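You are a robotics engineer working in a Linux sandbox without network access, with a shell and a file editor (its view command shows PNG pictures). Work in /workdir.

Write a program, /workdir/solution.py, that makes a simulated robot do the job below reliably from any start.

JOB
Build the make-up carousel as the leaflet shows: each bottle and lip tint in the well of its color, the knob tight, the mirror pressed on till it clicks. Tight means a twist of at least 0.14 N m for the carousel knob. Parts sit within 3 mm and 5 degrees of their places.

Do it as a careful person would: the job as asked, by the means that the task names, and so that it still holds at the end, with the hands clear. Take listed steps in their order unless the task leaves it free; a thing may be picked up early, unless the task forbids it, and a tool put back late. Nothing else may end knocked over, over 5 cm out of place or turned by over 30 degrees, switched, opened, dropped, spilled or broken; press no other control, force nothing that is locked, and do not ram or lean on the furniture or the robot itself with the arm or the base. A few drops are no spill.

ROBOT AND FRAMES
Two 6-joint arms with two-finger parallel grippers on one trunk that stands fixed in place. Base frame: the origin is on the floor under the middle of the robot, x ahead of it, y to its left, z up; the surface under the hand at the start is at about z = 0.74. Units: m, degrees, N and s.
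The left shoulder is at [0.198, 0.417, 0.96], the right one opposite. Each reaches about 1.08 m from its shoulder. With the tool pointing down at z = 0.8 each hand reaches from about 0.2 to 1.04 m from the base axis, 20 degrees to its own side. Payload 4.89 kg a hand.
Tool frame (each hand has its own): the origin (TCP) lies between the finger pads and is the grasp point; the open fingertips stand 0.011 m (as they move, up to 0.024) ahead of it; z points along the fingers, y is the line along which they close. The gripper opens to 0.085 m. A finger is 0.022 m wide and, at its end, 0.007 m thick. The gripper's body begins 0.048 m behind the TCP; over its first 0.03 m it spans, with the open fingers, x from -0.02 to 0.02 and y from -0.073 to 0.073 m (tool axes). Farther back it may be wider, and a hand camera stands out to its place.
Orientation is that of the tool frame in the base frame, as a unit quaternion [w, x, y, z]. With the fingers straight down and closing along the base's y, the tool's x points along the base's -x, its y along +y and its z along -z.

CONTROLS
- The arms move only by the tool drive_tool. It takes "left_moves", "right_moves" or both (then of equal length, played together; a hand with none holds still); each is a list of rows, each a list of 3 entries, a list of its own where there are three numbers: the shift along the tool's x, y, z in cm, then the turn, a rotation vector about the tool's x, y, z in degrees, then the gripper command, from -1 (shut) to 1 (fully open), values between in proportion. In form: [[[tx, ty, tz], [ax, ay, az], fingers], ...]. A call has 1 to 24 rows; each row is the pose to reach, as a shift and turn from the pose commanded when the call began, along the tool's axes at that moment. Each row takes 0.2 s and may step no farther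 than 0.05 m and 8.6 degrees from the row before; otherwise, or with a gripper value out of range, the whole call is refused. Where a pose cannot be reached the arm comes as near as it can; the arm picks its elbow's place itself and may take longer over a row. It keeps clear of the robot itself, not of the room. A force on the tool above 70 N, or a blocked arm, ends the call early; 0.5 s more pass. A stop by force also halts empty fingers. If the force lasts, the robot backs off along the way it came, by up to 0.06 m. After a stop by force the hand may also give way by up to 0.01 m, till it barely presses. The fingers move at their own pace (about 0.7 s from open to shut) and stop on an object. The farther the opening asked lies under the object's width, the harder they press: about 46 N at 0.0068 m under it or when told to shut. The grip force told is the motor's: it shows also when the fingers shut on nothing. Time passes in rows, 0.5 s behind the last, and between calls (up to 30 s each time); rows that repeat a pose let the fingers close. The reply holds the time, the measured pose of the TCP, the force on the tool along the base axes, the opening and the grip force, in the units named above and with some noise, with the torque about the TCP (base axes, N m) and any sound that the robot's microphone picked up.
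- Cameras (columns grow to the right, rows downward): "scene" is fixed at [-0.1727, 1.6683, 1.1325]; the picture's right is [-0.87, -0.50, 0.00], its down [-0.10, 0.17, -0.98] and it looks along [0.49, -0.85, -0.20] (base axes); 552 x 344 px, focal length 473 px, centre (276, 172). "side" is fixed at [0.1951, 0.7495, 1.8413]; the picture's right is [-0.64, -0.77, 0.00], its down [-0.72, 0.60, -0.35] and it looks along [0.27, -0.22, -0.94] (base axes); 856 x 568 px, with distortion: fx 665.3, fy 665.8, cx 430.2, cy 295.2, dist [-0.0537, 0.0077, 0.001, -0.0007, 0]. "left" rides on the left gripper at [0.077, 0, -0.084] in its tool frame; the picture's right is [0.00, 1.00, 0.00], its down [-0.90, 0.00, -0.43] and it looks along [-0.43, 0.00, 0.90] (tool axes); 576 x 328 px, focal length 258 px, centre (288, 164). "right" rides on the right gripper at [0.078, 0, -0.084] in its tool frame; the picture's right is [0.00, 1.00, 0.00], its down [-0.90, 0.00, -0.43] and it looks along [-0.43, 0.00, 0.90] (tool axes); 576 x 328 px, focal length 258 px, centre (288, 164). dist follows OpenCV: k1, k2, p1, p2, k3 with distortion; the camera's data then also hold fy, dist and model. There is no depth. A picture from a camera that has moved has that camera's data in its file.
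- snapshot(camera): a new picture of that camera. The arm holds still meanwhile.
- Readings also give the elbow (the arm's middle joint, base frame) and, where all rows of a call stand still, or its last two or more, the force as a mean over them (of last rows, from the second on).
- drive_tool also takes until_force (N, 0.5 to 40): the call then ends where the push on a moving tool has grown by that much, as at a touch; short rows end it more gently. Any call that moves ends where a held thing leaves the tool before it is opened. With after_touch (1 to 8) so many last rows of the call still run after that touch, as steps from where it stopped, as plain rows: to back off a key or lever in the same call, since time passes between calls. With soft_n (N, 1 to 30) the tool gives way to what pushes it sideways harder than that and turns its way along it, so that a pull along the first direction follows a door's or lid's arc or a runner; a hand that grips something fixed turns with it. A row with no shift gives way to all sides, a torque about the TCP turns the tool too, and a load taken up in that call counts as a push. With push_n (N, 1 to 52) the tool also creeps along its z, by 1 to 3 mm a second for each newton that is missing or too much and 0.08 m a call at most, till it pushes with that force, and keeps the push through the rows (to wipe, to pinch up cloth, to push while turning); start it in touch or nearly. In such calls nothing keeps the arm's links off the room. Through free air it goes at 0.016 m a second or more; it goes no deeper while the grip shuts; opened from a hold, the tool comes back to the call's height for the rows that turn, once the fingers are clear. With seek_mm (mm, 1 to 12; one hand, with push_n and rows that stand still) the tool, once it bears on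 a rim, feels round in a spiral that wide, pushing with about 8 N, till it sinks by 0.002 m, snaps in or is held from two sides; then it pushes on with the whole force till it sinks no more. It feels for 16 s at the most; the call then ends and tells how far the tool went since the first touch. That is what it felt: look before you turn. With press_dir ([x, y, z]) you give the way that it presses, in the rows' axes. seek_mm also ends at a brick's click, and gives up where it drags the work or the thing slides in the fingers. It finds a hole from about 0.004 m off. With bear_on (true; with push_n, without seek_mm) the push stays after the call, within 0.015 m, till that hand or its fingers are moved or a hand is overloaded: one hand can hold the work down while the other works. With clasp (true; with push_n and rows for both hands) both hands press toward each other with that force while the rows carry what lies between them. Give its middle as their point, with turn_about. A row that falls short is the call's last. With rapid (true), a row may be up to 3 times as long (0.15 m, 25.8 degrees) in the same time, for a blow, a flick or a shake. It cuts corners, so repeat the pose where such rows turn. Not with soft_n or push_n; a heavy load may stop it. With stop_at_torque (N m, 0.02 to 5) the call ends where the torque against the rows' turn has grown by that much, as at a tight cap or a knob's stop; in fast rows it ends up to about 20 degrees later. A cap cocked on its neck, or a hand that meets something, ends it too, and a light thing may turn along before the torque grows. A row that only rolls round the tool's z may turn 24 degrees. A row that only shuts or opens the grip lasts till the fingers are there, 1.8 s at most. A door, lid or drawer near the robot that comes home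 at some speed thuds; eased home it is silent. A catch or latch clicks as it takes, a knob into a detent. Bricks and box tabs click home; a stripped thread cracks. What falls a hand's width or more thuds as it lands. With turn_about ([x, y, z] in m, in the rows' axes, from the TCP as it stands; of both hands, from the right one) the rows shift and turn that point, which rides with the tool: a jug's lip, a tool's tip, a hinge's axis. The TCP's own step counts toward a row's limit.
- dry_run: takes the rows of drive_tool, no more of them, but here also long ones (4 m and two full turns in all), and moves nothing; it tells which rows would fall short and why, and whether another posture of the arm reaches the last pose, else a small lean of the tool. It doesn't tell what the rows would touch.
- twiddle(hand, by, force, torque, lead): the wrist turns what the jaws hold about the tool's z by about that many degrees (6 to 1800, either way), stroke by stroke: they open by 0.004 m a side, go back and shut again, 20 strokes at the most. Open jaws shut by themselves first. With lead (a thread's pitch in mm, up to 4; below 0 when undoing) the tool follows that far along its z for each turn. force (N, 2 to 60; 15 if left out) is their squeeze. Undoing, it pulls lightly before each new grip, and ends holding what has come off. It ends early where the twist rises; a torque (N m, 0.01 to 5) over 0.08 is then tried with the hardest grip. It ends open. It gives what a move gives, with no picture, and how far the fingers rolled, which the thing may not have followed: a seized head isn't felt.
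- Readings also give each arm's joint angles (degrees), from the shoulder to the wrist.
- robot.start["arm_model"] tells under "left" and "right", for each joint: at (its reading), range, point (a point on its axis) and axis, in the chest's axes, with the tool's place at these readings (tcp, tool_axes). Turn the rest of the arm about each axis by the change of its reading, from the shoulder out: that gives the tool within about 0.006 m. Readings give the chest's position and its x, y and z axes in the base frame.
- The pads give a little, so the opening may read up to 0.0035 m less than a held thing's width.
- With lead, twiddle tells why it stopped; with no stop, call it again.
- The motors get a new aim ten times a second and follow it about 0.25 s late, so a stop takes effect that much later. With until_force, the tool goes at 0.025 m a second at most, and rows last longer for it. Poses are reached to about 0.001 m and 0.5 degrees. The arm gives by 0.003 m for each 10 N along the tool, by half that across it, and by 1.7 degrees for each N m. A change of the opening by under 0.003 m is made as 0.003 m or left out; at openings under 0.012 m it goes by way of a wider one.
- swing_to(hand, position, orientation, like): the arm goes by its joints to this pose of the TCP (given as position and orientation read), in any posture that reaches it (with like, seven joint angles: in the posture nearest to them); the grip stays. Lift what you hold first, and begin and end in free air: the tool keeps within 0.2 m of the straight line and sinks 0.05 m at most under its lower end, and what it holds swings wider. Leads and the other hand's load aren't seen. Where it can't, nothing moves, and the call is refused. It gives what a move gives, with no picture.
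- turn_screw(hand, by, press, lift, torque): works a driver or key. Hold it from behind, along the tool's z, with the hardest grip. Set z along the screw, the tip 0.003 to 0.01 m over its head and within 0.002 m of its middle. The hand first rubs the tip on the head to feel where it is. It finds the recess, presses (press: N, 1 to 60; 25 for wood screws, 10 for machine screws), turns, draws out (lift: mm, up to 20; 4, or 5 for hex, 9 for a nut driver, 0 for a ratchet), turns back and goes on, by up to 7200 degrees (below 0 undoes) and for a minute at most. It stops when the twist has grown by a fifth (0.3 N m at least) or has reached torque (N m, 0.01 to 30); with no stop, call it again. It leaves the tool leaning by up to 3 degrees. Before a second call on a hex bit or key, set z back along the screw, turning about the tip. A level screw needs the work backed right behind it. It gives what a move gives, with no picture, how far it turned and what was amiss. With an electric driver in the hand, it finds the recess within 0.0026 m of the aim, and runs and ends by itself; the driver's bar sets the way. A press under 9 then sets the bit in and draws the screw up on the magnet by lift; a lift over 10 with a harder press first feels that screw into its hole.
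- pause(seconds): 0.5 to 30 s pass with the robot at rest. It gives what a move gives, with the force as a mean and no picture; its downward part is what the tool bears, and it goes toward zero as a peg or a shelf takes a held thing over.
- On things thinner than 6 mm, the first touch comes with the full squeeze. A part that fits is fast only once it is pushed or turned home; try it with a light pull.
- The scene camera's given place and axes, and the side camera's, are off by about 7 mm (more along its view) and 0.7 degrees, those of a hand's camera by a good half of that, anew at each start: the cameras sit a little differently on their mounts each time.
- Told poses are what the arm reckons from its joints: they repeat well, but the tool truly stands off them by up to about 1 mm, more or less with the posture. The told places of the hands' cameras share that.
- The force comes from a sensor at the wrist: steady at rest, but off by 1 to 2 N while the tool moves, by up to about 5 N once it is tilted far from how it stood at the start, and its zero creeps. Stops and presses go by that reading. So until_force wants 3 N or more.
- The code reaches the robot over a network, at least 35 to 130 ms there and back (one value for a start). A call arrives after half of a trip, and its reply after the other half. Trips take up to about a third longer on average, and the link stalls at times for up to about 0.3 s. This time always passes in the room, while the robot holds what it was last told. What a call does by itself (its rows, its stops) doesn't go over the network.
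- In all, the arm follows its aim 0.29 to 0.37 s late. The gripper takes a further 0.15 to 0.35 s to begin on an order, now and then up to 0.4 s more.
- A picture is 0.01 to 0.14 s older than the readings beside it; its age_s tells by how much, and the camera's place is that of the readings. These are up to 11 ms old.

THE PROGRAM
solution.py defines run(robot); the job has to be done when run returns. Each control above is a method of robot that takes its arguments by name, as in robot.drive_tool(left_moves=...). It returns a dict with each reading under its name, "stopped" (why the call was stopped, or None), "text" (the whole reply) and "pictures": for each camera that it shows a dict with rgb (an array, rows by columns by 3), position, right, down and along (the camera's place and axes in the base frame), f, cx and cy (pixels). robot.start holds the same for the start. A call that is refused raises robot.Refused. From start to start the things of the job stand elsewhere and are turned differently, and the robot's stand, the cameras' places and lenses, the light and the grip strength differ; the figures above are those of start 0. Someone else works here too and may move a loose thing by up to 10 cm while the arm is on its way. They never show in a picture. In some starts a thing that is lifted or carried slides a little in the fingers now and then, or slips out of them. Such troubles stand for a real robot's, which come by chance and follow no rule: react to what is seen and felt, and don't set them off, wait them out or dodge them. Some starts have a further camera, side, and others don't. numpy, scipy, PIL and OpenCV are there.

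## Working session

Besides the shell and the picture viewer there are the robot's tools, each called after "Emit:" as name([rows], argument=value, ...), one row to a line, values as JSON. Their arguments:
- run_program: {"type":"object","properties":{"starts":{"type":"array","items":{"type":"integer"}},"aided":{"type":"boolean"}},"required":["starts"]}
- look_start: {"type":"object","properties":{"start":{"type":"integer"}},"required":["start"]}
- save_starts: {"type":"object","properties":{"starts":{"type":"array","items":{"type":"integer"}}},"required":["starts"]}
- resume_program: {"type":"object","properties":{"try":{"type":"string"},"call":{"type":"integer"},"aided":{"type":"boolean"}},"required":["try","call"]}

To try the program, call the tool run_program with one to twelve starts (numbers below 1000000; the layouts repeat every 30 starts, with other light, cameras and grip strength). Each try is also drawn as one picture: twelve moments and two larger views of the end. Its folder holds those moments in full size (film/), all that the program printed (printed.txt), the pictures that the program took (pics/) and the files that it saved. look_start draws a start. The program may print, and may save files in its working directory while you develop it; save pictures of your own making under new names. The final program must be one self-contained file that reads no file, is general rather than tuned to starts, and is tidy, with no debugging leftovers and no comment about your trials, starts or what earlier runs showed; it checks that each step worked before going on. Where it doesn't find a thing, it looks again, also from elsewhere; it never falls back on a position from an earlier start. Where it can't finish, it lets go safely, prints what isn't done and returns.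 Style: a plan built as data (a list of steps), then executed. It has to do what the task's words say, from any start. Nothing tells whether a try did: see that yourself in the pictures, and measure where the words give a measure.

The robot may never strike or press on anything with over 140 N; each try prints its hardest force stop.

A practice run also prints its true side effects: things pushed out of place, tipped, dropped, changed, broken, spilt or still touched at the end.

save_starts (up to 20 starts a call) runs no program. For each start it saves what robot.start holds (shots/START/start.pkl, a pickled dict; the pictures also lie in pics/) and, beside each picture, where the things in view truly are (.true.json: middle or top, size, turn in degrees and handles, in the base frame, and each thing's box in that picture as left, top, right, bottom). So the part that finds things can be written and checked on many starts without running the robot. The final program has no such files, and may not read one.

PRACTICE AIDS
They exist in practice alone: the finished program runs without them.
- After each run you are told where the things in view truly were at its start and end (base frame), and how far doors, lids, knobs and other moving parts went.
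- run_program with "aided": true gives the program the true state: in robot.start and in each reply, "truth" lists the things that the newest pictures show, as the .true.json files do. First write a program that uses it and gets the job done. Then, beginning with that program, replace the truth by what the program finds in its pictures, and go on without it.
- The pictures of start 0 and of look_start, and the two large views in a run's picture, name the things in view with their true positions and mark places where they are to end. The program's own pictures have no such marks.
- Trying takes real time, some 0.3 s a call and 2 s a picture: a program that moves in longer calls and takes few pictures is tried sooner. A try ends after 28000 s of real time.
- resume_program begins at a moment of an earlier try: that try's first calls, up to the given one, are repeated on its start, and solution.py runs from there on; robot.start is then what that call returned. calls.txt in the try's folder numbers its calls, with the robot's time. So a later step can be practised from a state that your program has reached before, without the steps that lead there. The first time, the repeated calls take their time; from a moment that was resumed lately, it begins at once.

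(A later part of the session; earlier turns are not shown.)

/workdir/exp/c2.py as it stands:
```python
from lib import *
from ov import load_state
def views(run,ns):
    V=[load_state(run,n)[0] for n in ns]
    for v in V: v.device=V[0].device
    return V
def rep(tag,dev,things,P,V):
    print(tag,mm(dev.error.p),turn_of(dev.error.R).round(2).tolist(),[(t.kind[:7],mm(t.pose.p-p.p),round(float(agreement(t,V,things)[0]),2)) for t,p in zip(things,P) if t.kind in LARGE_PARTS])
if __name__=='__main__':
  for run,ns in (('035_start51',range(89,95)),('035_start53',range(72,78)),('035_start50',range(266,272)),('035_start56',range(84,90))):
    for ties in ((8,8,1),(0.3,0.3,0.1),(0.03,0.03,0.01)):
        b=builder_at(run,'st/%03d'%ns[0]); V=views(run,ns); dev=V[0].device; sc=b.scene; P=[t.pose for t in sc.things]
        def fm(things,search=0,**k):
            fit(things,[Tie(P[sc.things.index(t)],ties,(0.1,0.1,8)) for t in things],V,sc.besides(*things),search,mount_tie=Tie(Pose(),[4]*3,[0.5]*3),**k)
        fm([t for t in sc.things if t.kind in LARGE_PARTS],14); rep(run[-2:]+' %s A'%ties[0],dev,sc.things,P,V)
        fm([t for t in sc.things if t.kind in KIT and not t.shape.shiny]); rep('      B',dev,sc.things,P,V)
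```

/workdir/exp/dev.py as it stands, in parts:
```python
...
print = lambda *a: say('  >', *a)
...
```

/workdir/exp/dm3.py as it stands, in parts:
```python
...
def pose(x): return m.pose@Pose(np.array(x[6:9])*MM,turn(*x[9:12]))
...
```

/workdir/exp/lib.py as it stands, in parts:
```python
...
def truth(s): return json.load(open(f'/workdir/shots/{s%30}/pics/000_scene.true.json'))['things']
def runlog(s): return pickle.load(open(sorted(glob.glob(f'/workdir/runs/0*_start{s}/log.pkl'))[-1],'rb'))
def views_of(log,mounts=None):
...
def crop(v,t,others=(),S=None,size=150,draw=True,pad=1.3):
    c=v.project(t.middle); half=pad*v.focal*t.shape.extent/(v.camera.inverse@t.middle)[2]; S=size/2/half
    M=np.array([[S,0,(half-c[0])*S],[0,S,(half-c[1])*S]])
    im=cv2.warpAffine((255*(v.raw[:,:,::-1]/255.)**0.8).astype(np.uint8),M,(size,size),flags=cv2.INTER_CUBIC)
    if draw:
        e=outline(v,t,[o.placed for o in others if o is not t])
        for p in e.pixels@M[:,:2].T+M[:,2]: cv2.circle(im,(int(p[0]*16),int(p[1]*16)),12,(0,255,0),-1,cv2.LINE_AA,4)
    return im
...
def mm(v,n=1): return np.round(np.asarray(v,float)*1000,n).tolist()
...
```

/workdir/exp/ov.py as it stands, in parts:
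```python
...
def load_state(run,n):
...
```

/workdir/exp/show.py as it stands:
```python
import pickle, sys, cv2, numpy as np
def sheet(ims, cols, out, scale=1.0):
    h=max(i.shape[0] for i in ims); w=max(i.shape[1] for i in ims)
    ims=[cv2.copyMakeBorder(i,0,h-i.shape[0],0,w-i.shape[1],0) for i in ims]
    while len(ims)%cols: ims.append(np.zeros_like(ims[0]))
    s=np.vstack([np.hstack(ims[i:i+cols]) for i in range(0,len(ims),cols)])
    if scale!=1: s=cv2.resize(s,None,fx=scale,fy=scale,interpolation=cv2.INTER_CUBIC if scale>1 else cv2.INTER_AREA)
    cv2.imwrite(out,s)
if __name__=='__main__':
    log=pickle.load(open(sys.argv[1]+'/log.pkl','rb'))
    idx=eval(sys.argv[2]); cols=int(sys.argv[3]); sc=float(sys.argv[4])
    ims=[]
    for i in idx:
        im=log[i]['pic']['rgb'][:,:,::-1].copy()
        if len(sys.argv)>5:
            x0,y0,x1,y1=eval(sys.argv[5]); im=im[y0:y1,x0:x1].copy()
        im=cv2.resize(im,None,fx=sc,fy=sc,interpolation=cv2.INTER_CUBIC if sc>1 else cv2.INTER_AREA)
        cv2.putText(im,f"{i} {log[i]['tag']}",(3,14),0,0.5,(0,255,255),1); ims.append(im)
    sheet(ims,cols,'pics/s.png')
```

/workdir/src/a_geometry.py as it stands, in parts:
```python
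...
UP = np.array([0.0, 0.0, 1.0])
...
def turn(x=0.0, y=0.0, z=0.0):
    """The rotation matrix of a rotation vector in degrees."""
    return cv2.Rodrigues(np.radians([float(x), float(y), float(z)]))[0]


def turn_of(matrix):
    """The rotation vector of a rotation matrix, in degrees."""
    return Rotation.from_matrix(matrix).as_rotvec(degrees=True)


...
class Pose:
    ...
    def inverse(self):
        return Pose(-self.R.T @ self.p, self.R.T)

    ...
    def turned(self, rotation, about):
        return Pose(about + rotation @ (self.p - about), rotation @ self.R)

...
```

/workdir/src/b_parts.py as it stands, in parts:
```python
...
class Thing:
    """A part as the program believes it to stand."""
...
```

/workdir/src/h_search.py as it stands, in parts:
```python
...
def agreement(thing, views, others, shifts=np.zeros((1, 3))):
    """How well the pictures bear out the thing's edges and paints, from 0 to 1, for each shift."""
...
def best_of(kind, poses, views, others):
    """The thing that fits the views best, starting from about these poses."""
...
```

View /workdir/pics/b.png

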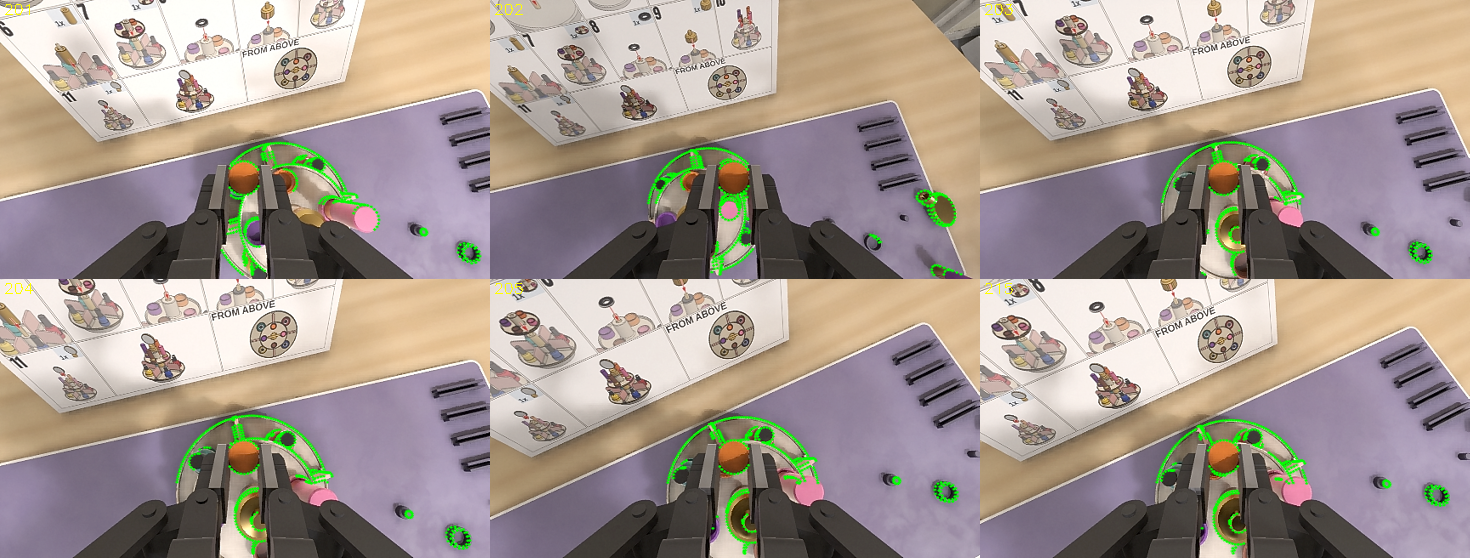

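View /workdir/pics/a.png

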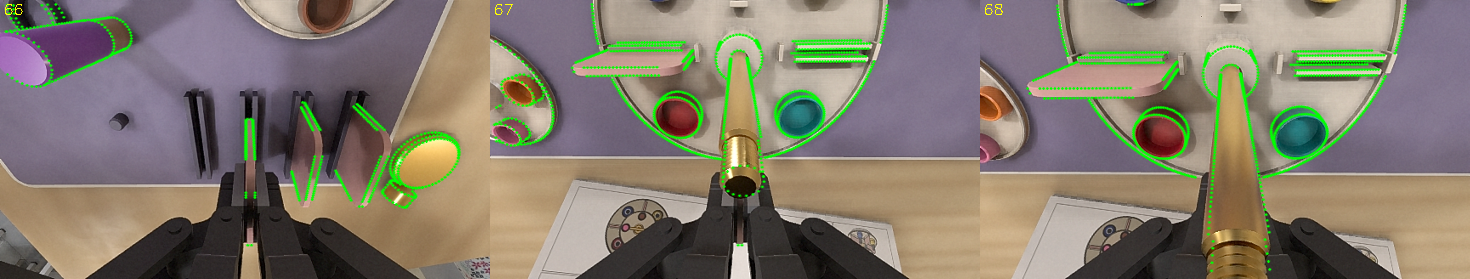

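```bash
cd /workdir; ./lg 035_start52 130 | grep -v '^!' | awk '/^take #790/{f=1} f' | head -16; echo; ./lg 035_start50 130 | grep -v '^!\|^#.*uf' | grep -B22 -A12 "divider is not on its seat" | head -60; echo;  ./lg 035_start54 130 | grep -v '^!\|^#.*uf' | awk '/^CP 18/{f=1} f' | grep -v '^host knob\|^host small' | head -70
```

```text
take #790 orange tint left c38 lean 45 world 45/45 tip [0,0,53.0] gap 6
seen orange tint 0.79 [-0.57,0.02,0.15] [-0.1,-2.2,0.1] t88
#800 uf7.0 z=777.4 F=[-0.9,0.3,0] w=30.0 | 
seen orange tint 0.79 [-0.24,-0.17,-0.1] [0.1,-0.9,-0.1] t87
load p232 0.77 [-0.03,0.05,0.03] [0,0,0] w17.2 TRUE [0,-1.0,-1.0] t90/87
load p233 0.71 [0.01,0.04,0.02] [0,0,0] w17.2 TRUE [1.0,0,0] t3/0
host small tier 0.83 [-0.06,-0.08,-0.19] [0.1,0,0.1]
#810 uf5.0 z=946.5 F=[-0.7,0.3,-0.5] w=17.2 | 
load p234 0.32 [11.79,-0.11,15.84] [0.1,0.1,0.1] w17.2 TRUE [-2.0,1.0,20.0] t3/0
host small tier 0.83 [0.02,0.04,-0.16] [-0.2,0,-0.2]
#813 uf3.5 z=956.9 F=[-1.2,-0.2,-1.5] w=17.2 | 
#814 uf3.5 z=946.1 F=[-0.7,-1.0,-0.7] w=17.2 | 
> orange tint touch -5.2
> align -5.7
#815 uf4.0 z=946.2 F=[-0.7,-0.6,-1.6] w=17.2 | 
host small tier 0.38 [0,0,0] [0,0,0]

seen divider 0.84 [-0.02,0.12,-0.04] [0,0,0.1] t0
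load p59 0.86 [0.01,0.15,0] [0,0,0] w3.8 TRUE [0,0,0] t0/0
load p60 0.82 [-0.01,0.06,-0.01] [0,0,-0.3] w3.8 TRUE [0,-1.0,0] t0/0
host large tier 0.86 [0.4,0.14,0.05] [0,0,0]
load p61 0.87 [0,-0.18,-0.01] [0,0,0.1] w3.8 TRUE [0,-1.0,0] t0/0
host large tier 0.83 [-0.03,0.15,0.14] [0,0,-0.1]
> divider touch -0.6
host large tier 0.85 [0.14,0.03,0.01] [0,0,-0.3]
> seated divider 0.67 [0,-0.3,-0.5] 0 True
CP 3 call 220 t=316 cpu=79 pic=64 divider
take #220 divider left c10 lean -0 world 0/0 tip [0,0,20.0] gap 6
seen divider 0.81 [-0.42,0.58,-0.6] [0,0,-0.9] t0
seen divider 0.84 [0.02,-0.02,0.03] [0,0,0] t0
load p69 0.88 [0.01,0.02,0] [0,0,0.2] w3.8 TRUE [0,-1.0,-1.0] t0/0
load p70 0 [0,-0.09,0] [0,0,-0.1] w3.8 TRUE [0,0,0] t0/0
host large tier 0.85 [-0.39,0.05,0.21] [0,0,0.1]
load p71 0 [0,0,0] [0,0,0] w3.8 TRUE [0,1.0,-1.0] t0/0
host large tier 0.86 [0.01,-0.05,0.07] [0,0,0]
> divider touch 0.4
host large tier 0.83 [-0.11,0.2,-0.2] [0,0,0]
host large tier 0.83 [0.18,-0.34,-0.11] [0,0,0]
> seated divider 0.63 [2.5,3.4,-0.4] 0.4 True
> Trying again: the divider is not on its seat.
seen divider 0.60 [-0.33,0.25,-0.3] [0,0.1,0.3] t5
take #269 divider left c18 lean 8 world 8/7 tip [0,0,23.0] gap 6
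seen divider 0.45 [-3.64,-0.71,0.83] [0.8,-2.5,0.7] t4
seen divider 0.45 [-0.35,-0.1,-0.04] [0.1,-0.6,0.2] t4
load p85 0 [0,0,0] [0,0,0] w3.8 TRUE [-2.0,1.0,1.0] t4/5
load p86 0 [0,0,0] [0,0,0] w3.8 TRUE [-2.0,2.0,0] t2/0
host large tier 0.67 [0.02,0.3,-0.63] [-0.3,0,-2.0]
load p87 0 [0,0,0] [0,0,0] w3.8 TRUE [-2.0,2.0,0] t2/0
host large tier 0.73 [-0.22,0.16,-0.01] [0.3,0,1.7]
> caught -3.8
> gauge 1.8
load p88 0 [0,0,0] [0,0,0] w3.8 TRUE [-1.0,2.0,-2.0] t2/0

CP 18 call 759 t=1091 cpu=156 pic=225 mirror
seen mirror 0.69 [4.14,47.72,1.43] [13.1,-4.3,71.9] t89
take #768 mirror left c41 lean -45 world 44/48 tip [3.0,4.0,34.0] gap 6
seen mirror 0.69 [-0.03,-0.66,0.3] [0.9,0.1,0.5] t89
seen mirror 0.69 [-0.01,-0.13,-0.16] [0.2,0,0.1] t89
load p233 0.56 [-0.15,-0.22,-0.02] [0.2,0,0.3] w51.2 
load p236 0.66 [-0.09,0.2,-0.01] [-0.3,0,0.3] w51.2 
load p237 0.67 [0,-0.04,0.07] [0,0,0] w51.2 
> caught 1.7
load p238 0.67 [0,0.03,0.05] [0,0,0] w51.2 
> caught 1.4
load p239 0.67 [0.01,0.01,0.04] [0,0,0] w51.2 
> caught 1.5
> gauge 3.2
load p240 0.63 [-0.23,0.45,-0.31] [-0.1,0.2,-0.2] w51.2 
> caught 3.8
> gauge 3.4
load p241 0.64 [-2.54,1.09,2.46] [-0.2,-0.2,0.2] w51.2 
> caught 3.6
> gauge 3.6
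load p242 0.63 [-2.44,1.24,2.43] [0,0,0] w51.2 
> caught 2.8
> gauge -0.9
load p243 0.65 [-0.08,0.5,0.13] [0.3,-0.1,0.2] w51.2 
> caught 3.1
> gauge 0.3
load p244 0.62 [-0.03,0.19,0.05] [0.1,0,-0.1] w51.2 
> caught 3.2
> gauge -0.5
load p245 0.63 [0.02,-0.24,0] [-0.1,0,0.1] w51.2 
> caught 2.7
> gauge 0.8
load p246 0.66 [-1.92,-0.09,2.17] [0.1,-0.4,-0.1] w51.2 
> caught 1.1
load p247 0.67 [0,0.02,0] [0,0,0] w51.2 
> caught 0.5
load p248 0.66 [-0.01,0.2,-0.09] [-0.2,-0.1,-0.2] w51.2 
> caught 0.9
load p249 0.66 [0.02,-0.3,0.14] [0.3,0.1,0.2] w51.2 
> caught 0.9
load p250 0.68 [-0.07,0.13,-0.07] [-0.1,-0.1,-0.1] w51.2 
> caught 0.7
load p251 0.66 [-0.03,-0.06,0] [0,0,0.1] w51.2 
> caught 1.0
load p252 0.68 [0.01,-0.03,0.02] [0,0,0] w51.2 
> Trying again: the mirror does not go in.
seen mirror 0.73 [0.49,-0.59,1.08] [1.8,-1.6,-1.2] t89
take #903 mirror left c34 lean -52 world 36/55 tip [3.0,3.0,33.0] gap 6
seen mirror 0.82 [0.32,0.01,0.11] [0.1,0.1,-0.2] t89
seen mirror 0.69 [0.01,-0.01,0] [0,0,0] t89
> Trying again: the fingers have missed the mirror.
seen mirror 0.74 [-0.11,-0.14,0.04] [0.6,-0.1,-0.2] t97
take #935 mirror left c20 lean -53 world 45/52 tip [0,2.0,34.0] gap 6
seen mirror 0.81 [0.16,-0.2,-0.22] [0.6,0.1,0.1] t97
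seen mirror 0.80 [-0.24,0.02,0.3] [0.1,-0.4,0] t97
load p273 0.72 [0.04,-0.18,0.05] [0.1,0,0.1] w52.1 
load p276 0.75 [-0.03,0,0.07] [-0.3,0,0.2] w52.1 
load p277 0.71 [-0.04,0,0.07] [0.1,0,0] w52.1 
> press touch 1.4
> seated mirror 0.65 [-0.4,0.1,-0.6] 0 True
MB 273
```

```bash
cd /workdir/exp; export OMP_NUM_THREADS=1 OPENBLAS_NUM_THREADS=1; cat > cr.py <<'EOF'
# usage: cr.py run kind "[pics]" cols size [state shift] -> crops round the thing of that kind, drawn from the next state
from lib import *
from ov import load_state
run=glob.glob('/workdir/runs/'+sys.argv[1]+'*')[0].split('/')[-1]; kind=sys.argv[2]; ims=[]; size=int(sys.argv[5])
for n in eval(sys.argv[3]):
    v,T,S=load_state(run,n)
    if len(sys.argv)>6: T=load_state(run,n+int(sys.argv[6]))[1] if int(sys.argv[6])<20 else load_state(run,int(sys.argv[6]))[1]
    t=min([t for t in T if t.kind==kind],key=lambda t:np.linalg.norm(t.middle-v.tool.p))
    im=crop(v,t,T,size=size,pad=1.6); cv2.putText(im,'%d %.2f'%(n,agreement(t,[v],T)[0]),(3,14),0,0.5,(0,255,255),1); ims.append(im)
sheet(ims,int(sys.argv[4]),'/workdir/pics/a.png')
EOF
python cr.py 035_start52 "orange tint" "[232,233,234]" 3 260; cp ../pics/a.png ../pics/b.png;  python cr.py 035_start54 mirror "[226,227,228,229,230,231,232]" 4 260 232
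```

```text
(no output)
```

View /workdir/pics/b.png

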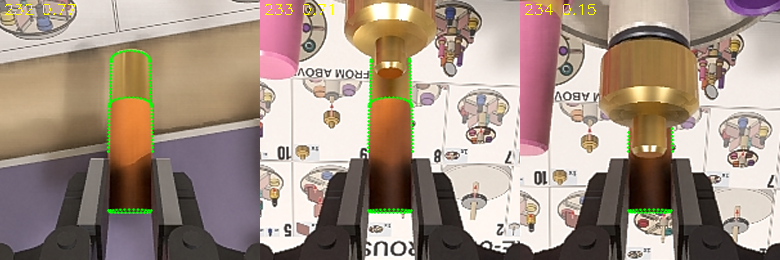

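View /workdir/pics/a.png

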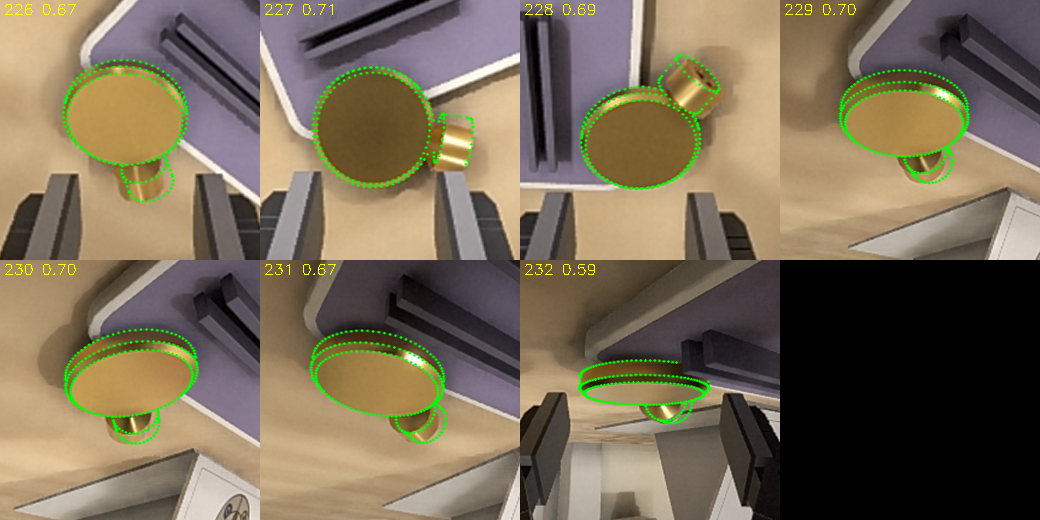

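```bash
cd /workdir/exp; export OMP_NUM_THREADS=1 OPENBLAS_NUM_THREADS=1; cat > m1.py <<'EOF'
from c2 import *
import lib
run='035_start54'; V=views(run,range(226,233)); T=load_state(run,232)[1]; m=[t for t in T if t.kind=='mirror'][0]; O=[t for t in T if t is not m]
def show(tag,t,VV): print(tag,'%.3f'%agreement(t,VV,O)[0],'t%.1f'%t.pose.tilt,mm(m.pose.inverse@t.pose.p),turn_of(m.pose.R.T@t.pose.R).round(1))
for VV in (V[:3],V[3:],V):
    show('old',m,VV); lib.SURE=0.95; t0=time.time(); t=best_of('mirror',[m.pose],VV,O); show('new %.1fs'%(time.time()-t0),t,VV)
    ctr=m.pose@(UP*0.041)
    for ax in (0,1,2):
        print('  ',[round(float(agreement(Thing('mirror',t.pose.turned(turn(*t.pose.R[:,ax]*a),ctr)),VV,O)[0]),2) for a in range(-10,11,2)])
sheet([crop(v,t,O,size=260,pad=1.4) for v in V],4,'/workdir/pics/a.png')
EOF
python m1.py
```

```text
old 0.692 t89.0 [0.0, 0.0, 0.0] [0. 0. 0.]
new 0.7s 0.750 t88.9 [4.6, 0.2, 0.2] [ 0.2 -6.4 -0.3]
   [0.57, 0.59, 0.62, 0.68, 0.73, 0.75, 0.73, 0.69, 0.65, 0.62, 0.6]
   [0.67, 0.68, 0.68, 0.69, 0.73, 0.75, 0.73, 0.69, 0.69, 0.69, 0.68]
   [0.63, 0.65, 0.69, 0.72, 0.74, 0.75, 0.74, 0.71, 0.68, 0.66, 0.64]
old 0.691 t89.0 [0.0, 0.0, 0.0] [0. 0. 0.]
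new 1.1s 0.791 t88.6 [4.4, -0.0, 0.4] [-0.2 -6.2  0. ]
   [0.28, 0.32, 0.36, 0.41, 0.61, 0.79, 0.65, 0.48, 0.44, 0.42, 0.41]
   [0.67, 0.67, 0.68, 0.7, 0.75, 0.79, 0.75, 0.7, 0.69, 0.68, 0.68]
   [0.43, 0.44, 0.48, 0.58, 0.71, 0.79, 0.73, 0.6, 0.5, 0.45, 0.45]
old 0.690 t89.0 [0.0, 0.0, 0.0] [0. 0. 0.]
new 1.8s 0.773 t88.7 [4.4, -0.0, 0.3] [-0.1 -6.2 -0. ]
   [0.39, 0.43, 0.47, 0.51, 0.66, 0.77, 0.68, 0.57, 0.53, 0.5, 0.49]
   [0.67, 0.68, 0.68, 0.7, 0.74, 0.77, 0.74, 0.7, 0.69, 0.68, 0.68]
   [0.51, 0.53, 0.57, 0.63, 0.72, 0.77, 0.73, 0.64, 0.57, 0.53, 0.52]
```

View /workdir/pics/a.png

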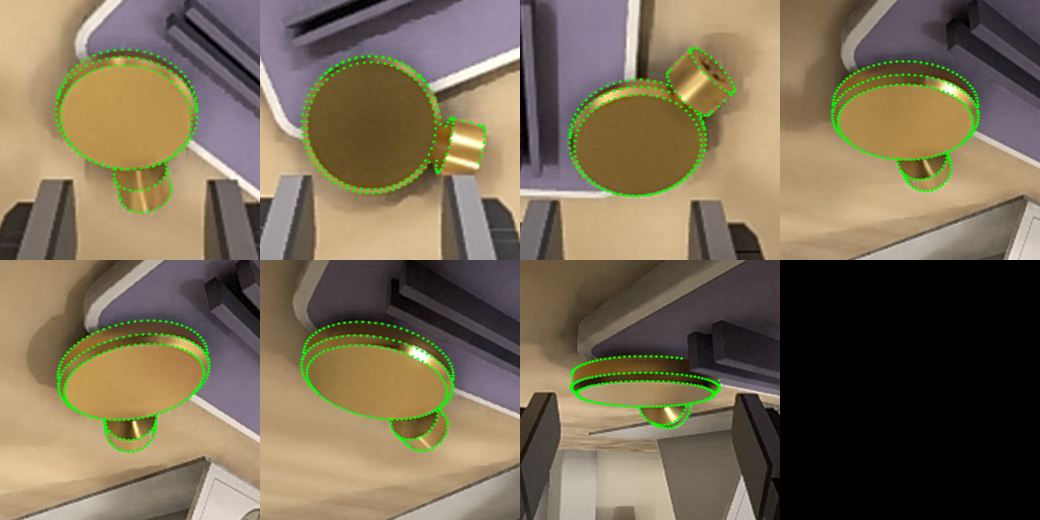

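```bash
cd /workdir; wc -l src/*.py; cat src/j_look.py
```

```text
   222 src/a_geometry.py
   127 src/b_parts.py
    94 src/c_gripper.py
   335 src/d_fit.py
   122 src/f_scene.py
   293 src/g_hand.py
   282 src/h_search.py
   272 src/i_grasp.py
   260 src/j_look.py
   465 src/k_work.py
    31 src/l_plan.py
  2503 total
# ---------------------------------------------------------------------------
# Looking over the table
# ---------------------------------------------------------------------------

FIXTURES = ["cup"] * 4 + ["peg"]
GONE, SEEN, DOUBTFUL = 0.2, 0.4, 0.58
NEAR_SPINS, ALL_SPINS = range(-12, 13, 2), range(0, 360, 3)

# A load's freedom in a fit: in mm along and in degrees about the pads' level axis, their line of closing, and up.
CENTRED, SWUNG, SLID = ((0.1, 1, 0.2), (0.1, 0.1, 2)), ((1, 1, 0.2), (1, 5, 2)), ((1, 1, 1), (0.1, 1, 2))

# Places ahead of the robot at which to look for the tray.
TABLE_LOOKS = [(0.55, 0.45), (0.55, 0.0), (0.5, 0.8), (0.55, -0.3), (0.85, 0.3)]
# Looks at the tray: where, in shares of its half sizes, from how far, and the tool's lean.
TRAY_LOOKS = ([(x, -0.12, 0.35, -20) for x in (0.82, 0.27, -0.27, -0.82)]
              + [(x, -0.38, 0.33, 0) for x in (-0.55, 0.0, 0.55, 1.0)])
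BORDER_LOOKS = ([(x, 0.8, 0.3, -20) for x in (1.1, 0.55, 0.0, -0.55, -1.1)]
                + [(x, -1.0, 0.3, -25) for x in (-1.1, -0.55, 0.0, 0.55, 1.1)])
# Looks at one place: the change of heading, the tool's lean and the distance.
CALIBRATION_LOOKS = [(0, -20, 0.32), (0, 25, 0.19), (70, 15, 0.2), (0, -20, 0.19), (-70, 15, 0.2), (-100, -10, 0.24)]
CLOSE_LOOKS = [(65, 10, 0.19), (0, -20, 0.19), (-65, 10, 0.19)]
AREA_LOOKS = [(70, -5, 0.3), (0, -20, 0.3), (-70, -5, 0.3)]


class Lookout:
    """Keeps the scene true to what the hands' cameras show."""

    def __init__(self, scene, hands):
        self.scene, self.hands = scene, hands
        self.last_seen = {}
        self.doubts = collections.Counter()
        self.carousel_in_doubt = False

    def looks_at(self, hand, target, looks):
        outward = bearing_of(target - hand.arm.base)
        views = [hand.view(target, distance, outward + side, lean) for side, lean, distance in looks]
        return [view for view in views if view]

    def looks_over_tray(self, hand, looks):
        tray, half = self.scene.tray, self.scene.tray_half
        views = [hand.view(tray @ np.array([x * half[0], y * half[1], 0.0]), distance, bearing_of(tray.R[:, 1]), lean)
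                 for x, y, distance, lean in looks]
        return [view for view in views if view]

    def lay_out(self, views):
        """Puts the tray and the leaflet into the scene and tells whether the whole tray was seen."""
        found = find_tray(views, self.scene.level)
        if found:
            self.scene.set_tray(*found[:2])
            self.scene.set_leaflet(*find_leaflet(self.scene, views))
        return bool(found) and found[2]

    def survey(self):
        scene, hand, wide = self.scene, self.hands[0], []
        for x, y in TABLE_LOOKS:
            wide += filter(None, [hand.view(np.array([x, y, scene.level]), 0.56, 0, -20)])
            if len(wide) > 1 and self.lay_out(wide):
                break
            if len(wide) == 2 and scene.tray_half.any():
                wide += self.looks_over_tray(hand, [(0.5, 0, 0.56, -20), (-0.5, 0, 0.56, -20)])
                if self.lay_out(wide):
                    break
        if not scene.tray_half.any():
            raise Setback("the tray is nowhere to be seen")
        views = self.looks_over_tray(hand, TRAY_LOOKS)
        scene.things = search(scene, views, LARGE_PARTS, [], least=0.2)
        if not scene.things:
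            raise Setback("neither the foot nor a tier is on the tray")
        self.fit_mount(scene.things, views, search=8)
        views += self.calibration_views(hand)
        self.fit_mount(scene.things, views, search=14)
        self.lay_out(wide + views)
        for kinds in (["divider"] * 4, None, FIXTURES):
            scene.things += search(scene, views, kinds or scene.missing(), scene.things)
        self.fit_mount([thing for thing in scene.loose() if not thing.shape.shiny], views)
        hand.camera.calibrated = True
        if scene.missing():
            self.sweep(hand, BORDER_LOOKS, views)

    def calibration_views(self, hand):
        large = [thing for thing in self.scene.things if thing.kind in LARGE_PARTS]
        target = min(large, key=lambda thing: abs(flat_distance(thing.pose.p, hand.arm.base) - 0.6))
        return self.looks_at(hand, target.pose.p + UP * 0.012, CALIBRATION_LOOKS)

    def fit_mount(self, things, views, search=0):
        """Fits the things and the way the camera sits on the hand together."""
        ties = [Tie(thing.pose, (8, 8, 1), (0.1, 0.1, 8)) for thing in things]
        fit(things, ties, views, self.scene.besides(*things), search, mount_tie=Tie(Pose(), [4] * 3, [0.5] * 3))

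    def calibrate(self, hand):
        if not hand.camera.calibrated:
            views = self.calibration_views(hand)
            poses = [(thing, thing.pose) for thing in self.scene.things]
            self.fit_mount([thing for thing in self.scene.things if thing.kind in LARGE_PARTS], views, search=14)
            self.fit_mount([thing for thing in self.scene.things if thing.kind in KIT and not thing.shape.shiny], views)
            for thing, pose in poses:
                thing.pose = pose
            hand.camera.calibrated = True

    def sweep(self, hand, looks, earlier=()):
        self.take_stock([*earlier, *self.looks_over_tray(hand, looks)])

    def take_stock(self, views, region=None):
        """Strikes off what is gone, and looks for what is missing: on the table, then on the large parts."""
        scene = self.scene
        self.audit(views)
        for deck in [None] + [thing for thing in scene.things if thing.kind in LARGE_PARTS]:
            if scene.missing() and views and (deck is None or len(self.showing(views, deck, 0.2)) > 1):
                scene.things += search(scene, views, scene.missing(), scene.things, region, FOUND, deck)

    def nearest_hand(self, point):
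        """The hand that sees best there; one with a calibrated camera if it is near enough."""
        return min(self.hands, key=lambda hand: max(flat_distance(point, hand.arm.base), 0.6)
                   + 0.45 * (not hand.camera.calibrated))

    def lose(self, thing, place=None):
        self.scene.things.remove(thing)
        self.last_seen[thing.kind] = thing.middle if place is None else place

    def showing(self, views, thing, share):
        """The views in which more than that share of the thing's edges should be seen."""
        return [view for view in views if outline(
            view, thing, [other.placed for other in self.scene.besides(thing, view.load)], 6.0).share > share]

    def audit(self, views, spared=None):
        """Strikes off the loose parts that the views show to be gone, and tells which."""
        gone = []
        for thing in self.scene.loose():
            if thing is not spared and thing.kind != "foot" and self.doubts[thing.kind] < 2:
                showing, others = self.showing(views, thing, 0.6), self.scene.besides(thing)
                if showing and shifted(thing, showing, others, shift_grid(3, 1.5, [0])).score < GONE:
                    self.doubts[thing.kind] += 1
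                    self.lose(thing)
                    gone.append(thing)
        return gone

    def look_around(self, place):
        """Brings all that lies round a place up to date."""
        place = np.append(place[:2], self.scene.level)
        hand = self.nearest_hand(place)
        self.calibrate(hand)
        self.take_stock(self.looks_at(hand, place, AREA_LOOKS), (place, (0.2, 0.2)))

    def find(self, kind):
        """Looks for lost parts where they were last seen, and for this kind also over the tray and all round it."""
        scene = self.scene
        if self.carousel_in_doubt:
            self.find_carousel()
        while self.last_seen:
            lost, place = self.last_seen.popitem()
            if lost in scene.missing():
                self.look_around(place)
        for looks in (TRAY_LOOKS, BORDER_LOOKS):
            if not scene.loose(kind):
                self.sweep(self.hands[0], looks)
        if not scene.loose(kind):
            raise Setback(f"the {kind} is nowhere to be seen")

    def inspect(self, thing):
        """Finds out from close by just how a thing lies."""
        hand = self.nearest_hand(thing.middle)
        self.calibrate(hand)
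        views = self.looks_at(hand, thing.middle, CLOSE_LOOKS)
        others = self.scene.besides(thing)
        best = best_of(thing.kind, [thing.pose], views, others)
        if views and best.score < SURE:
            rivals = search(self.scene, views, [thing.kind], others, (thing.middle, (0.03, 0.03)), SEEN)
            best = max([best, *rivals[:1]], key=by_score)
        if views:
            self.accept(thing, best)

    def confirm(self, thing, views):
        """Corrects a resting thing's place by fresh views."""
        self.accept(thing, best_of(thing.kind, [thing.pose], views, self.scene.besides(thing)))

    def accept(self, thing, seen):
        if seen.score < SEEN:
            self.lose(thing)
            raise Setback(f"the {thing.kind} is no longer where it was")
        thing.pose, thing.score = seen.pose, seen.score

    def find_on_seat(self, hand, thing, drop):
        """A part that was let go that high over its seat, as pictures show it: from here, and in doubt from close by."""
        seen = self.find_below(thing, drop, [hand.look(), *hand.look_from_both_sides(thing)])
        if seen.score < FOUND or thing.pose.raised(-drop).gap(seen.pose)[0] > SEATED:
            seen = self.find_below(thing, drop, self.looks_at(hand, thing.middle - UP * drop / 2, CLOSE_LOOKS)) or seen
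        return seen

    def find_below(self, thing, drop, views):
        if not views:
            return None
        others, deck = self.scene.besides(thing), self.scene.top_deck()
        if deck is not thing:
            self.follow_host(deck, views)
        poses = [thing.pose.raised(height - drop) for height in np.arange(0, drop + 0.012, 0.016)]
        poses.append(best_spin(Thing(thing.kind, poses[0]), views[-1:], others, ALL_SPINS).pose)
        return best_of(thing.kind, poses, views, others)

    def find_off_seat(self, thing, seen, was_felt_home):
        """Looks for a part that does not show on its seat; one that was felt there and is nowhere else counts as seated."""
        if seen.score > SEEN:
            thing.host, thing.pose = None, seen.pose
        else:
            self.lose(thing)
            self.look_around(self.last_seen.pop(thing.kind))
            if was_felt_home and thing.kind in self.scene.missing():
                self.scene.things.append(thing)
                return
        raise Setback(f"the {thing.kind} is not on its seat")

    def doubt_carousel(self):
        """Has the carousel looked for before the next attempt, unless it has twice turned out to be in its place."""
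        self.carousel_in_doubt = self.doubts["foot"] < 2
        return self.carousel_in_doubt

    def find_carousel(self):
        scene, deck = self.scene, self.scene.top_deck()
        hand = self.nearest_hand(deck.pose.p)
        views, others = self.looks_at(hand, deck.pose.p, AREA_LOOKS), scene.besides(*scene.carousel())
        turned = [Thing(deck.kind, deck.pose @ Pose(R=turn(z=spin))) for spin in range(0, int(deck.shape.symmetry) or 1, 10)]
        seen = max((shifted(each, views, others, shift_grid(120, 4, [0])) for each in turned), key=by_score)
        seen = best_of(deck.kind, [seen.pose], views, others)
        self.doubts["foot"] += deck.pose.gap(seen.pose)[0] < 0.01
        if seen.score < SEEN:
            raise Setback("the carousel is nowhere to be seen")
        scene.relocate(deck, seen.pose)
        self.carousel_in_doubt = False

    def follow_host(self, host, views, load=None):
        """Corrects the place of a part of the carousel, and with it that of the others."""
        others = self.scene.besides(host, load)
        seen = best_spin(host, views[-2:], others, NEAR_SPINS)
        if seen.score < SURE:
            seen = best_spin(seen, views[-1:], others, ALL_SPINS)
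        upright = Pose(seen.pose.p, turn_onto(seen.pose.axis, UP) @ seen.pose.R)
        fit([seen], [Tie(upright, (2, 2, 0.5), (0.05, 0.05, 10))], views, others, search=6)
        seen.score = agreement(seen, views, others)[0]
        if seen.score > SEEN:
            self.scene.relocate(host, seen.pose)
        return seen.score

    def follow_load(self, hand, view, trust=1.3):
        """Corrects the load's place in the fingers: as they have centred it, which is trusted more, or as it has
        swung or slid."""
        load, others, level = hand.load, self.scene.besides(hand.load), turn(z=heading_of(hand.pose.R))
        pads = Pose(hand.pose.p, turn_onto(level[:, 1], hand.pose.R[:, 1]) @ level)
        held = best_spin(load, [view], others, NEAR_SPINS).pose
        guesses, trials = [(held, CENTRED, 3, trust), (held, SWUNG, 10, 1.0)], []
        if hand.slides():
            guesses.append((likeliest(load.kind, map(held.moved, hand.slides()), [view], others).pose, SLID, 3, 0.95))
        for pose, freedom, reach, weight in guesses:
            seen = Thing(load.kind, pose)
            fit([seen], [Tie(pose, *freedom, pads)], [view], others, search=reach)
            seen.score = agreement(seen, [view], others)[0]
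            trials.append((seen.score * weight, seen))
        seen = max(trials, key=lambda trial: trial[0])[1]
        hand.grip, load.pose = hand.pose.inverse @ seen.pose, seen.pose
        return seen.score
```

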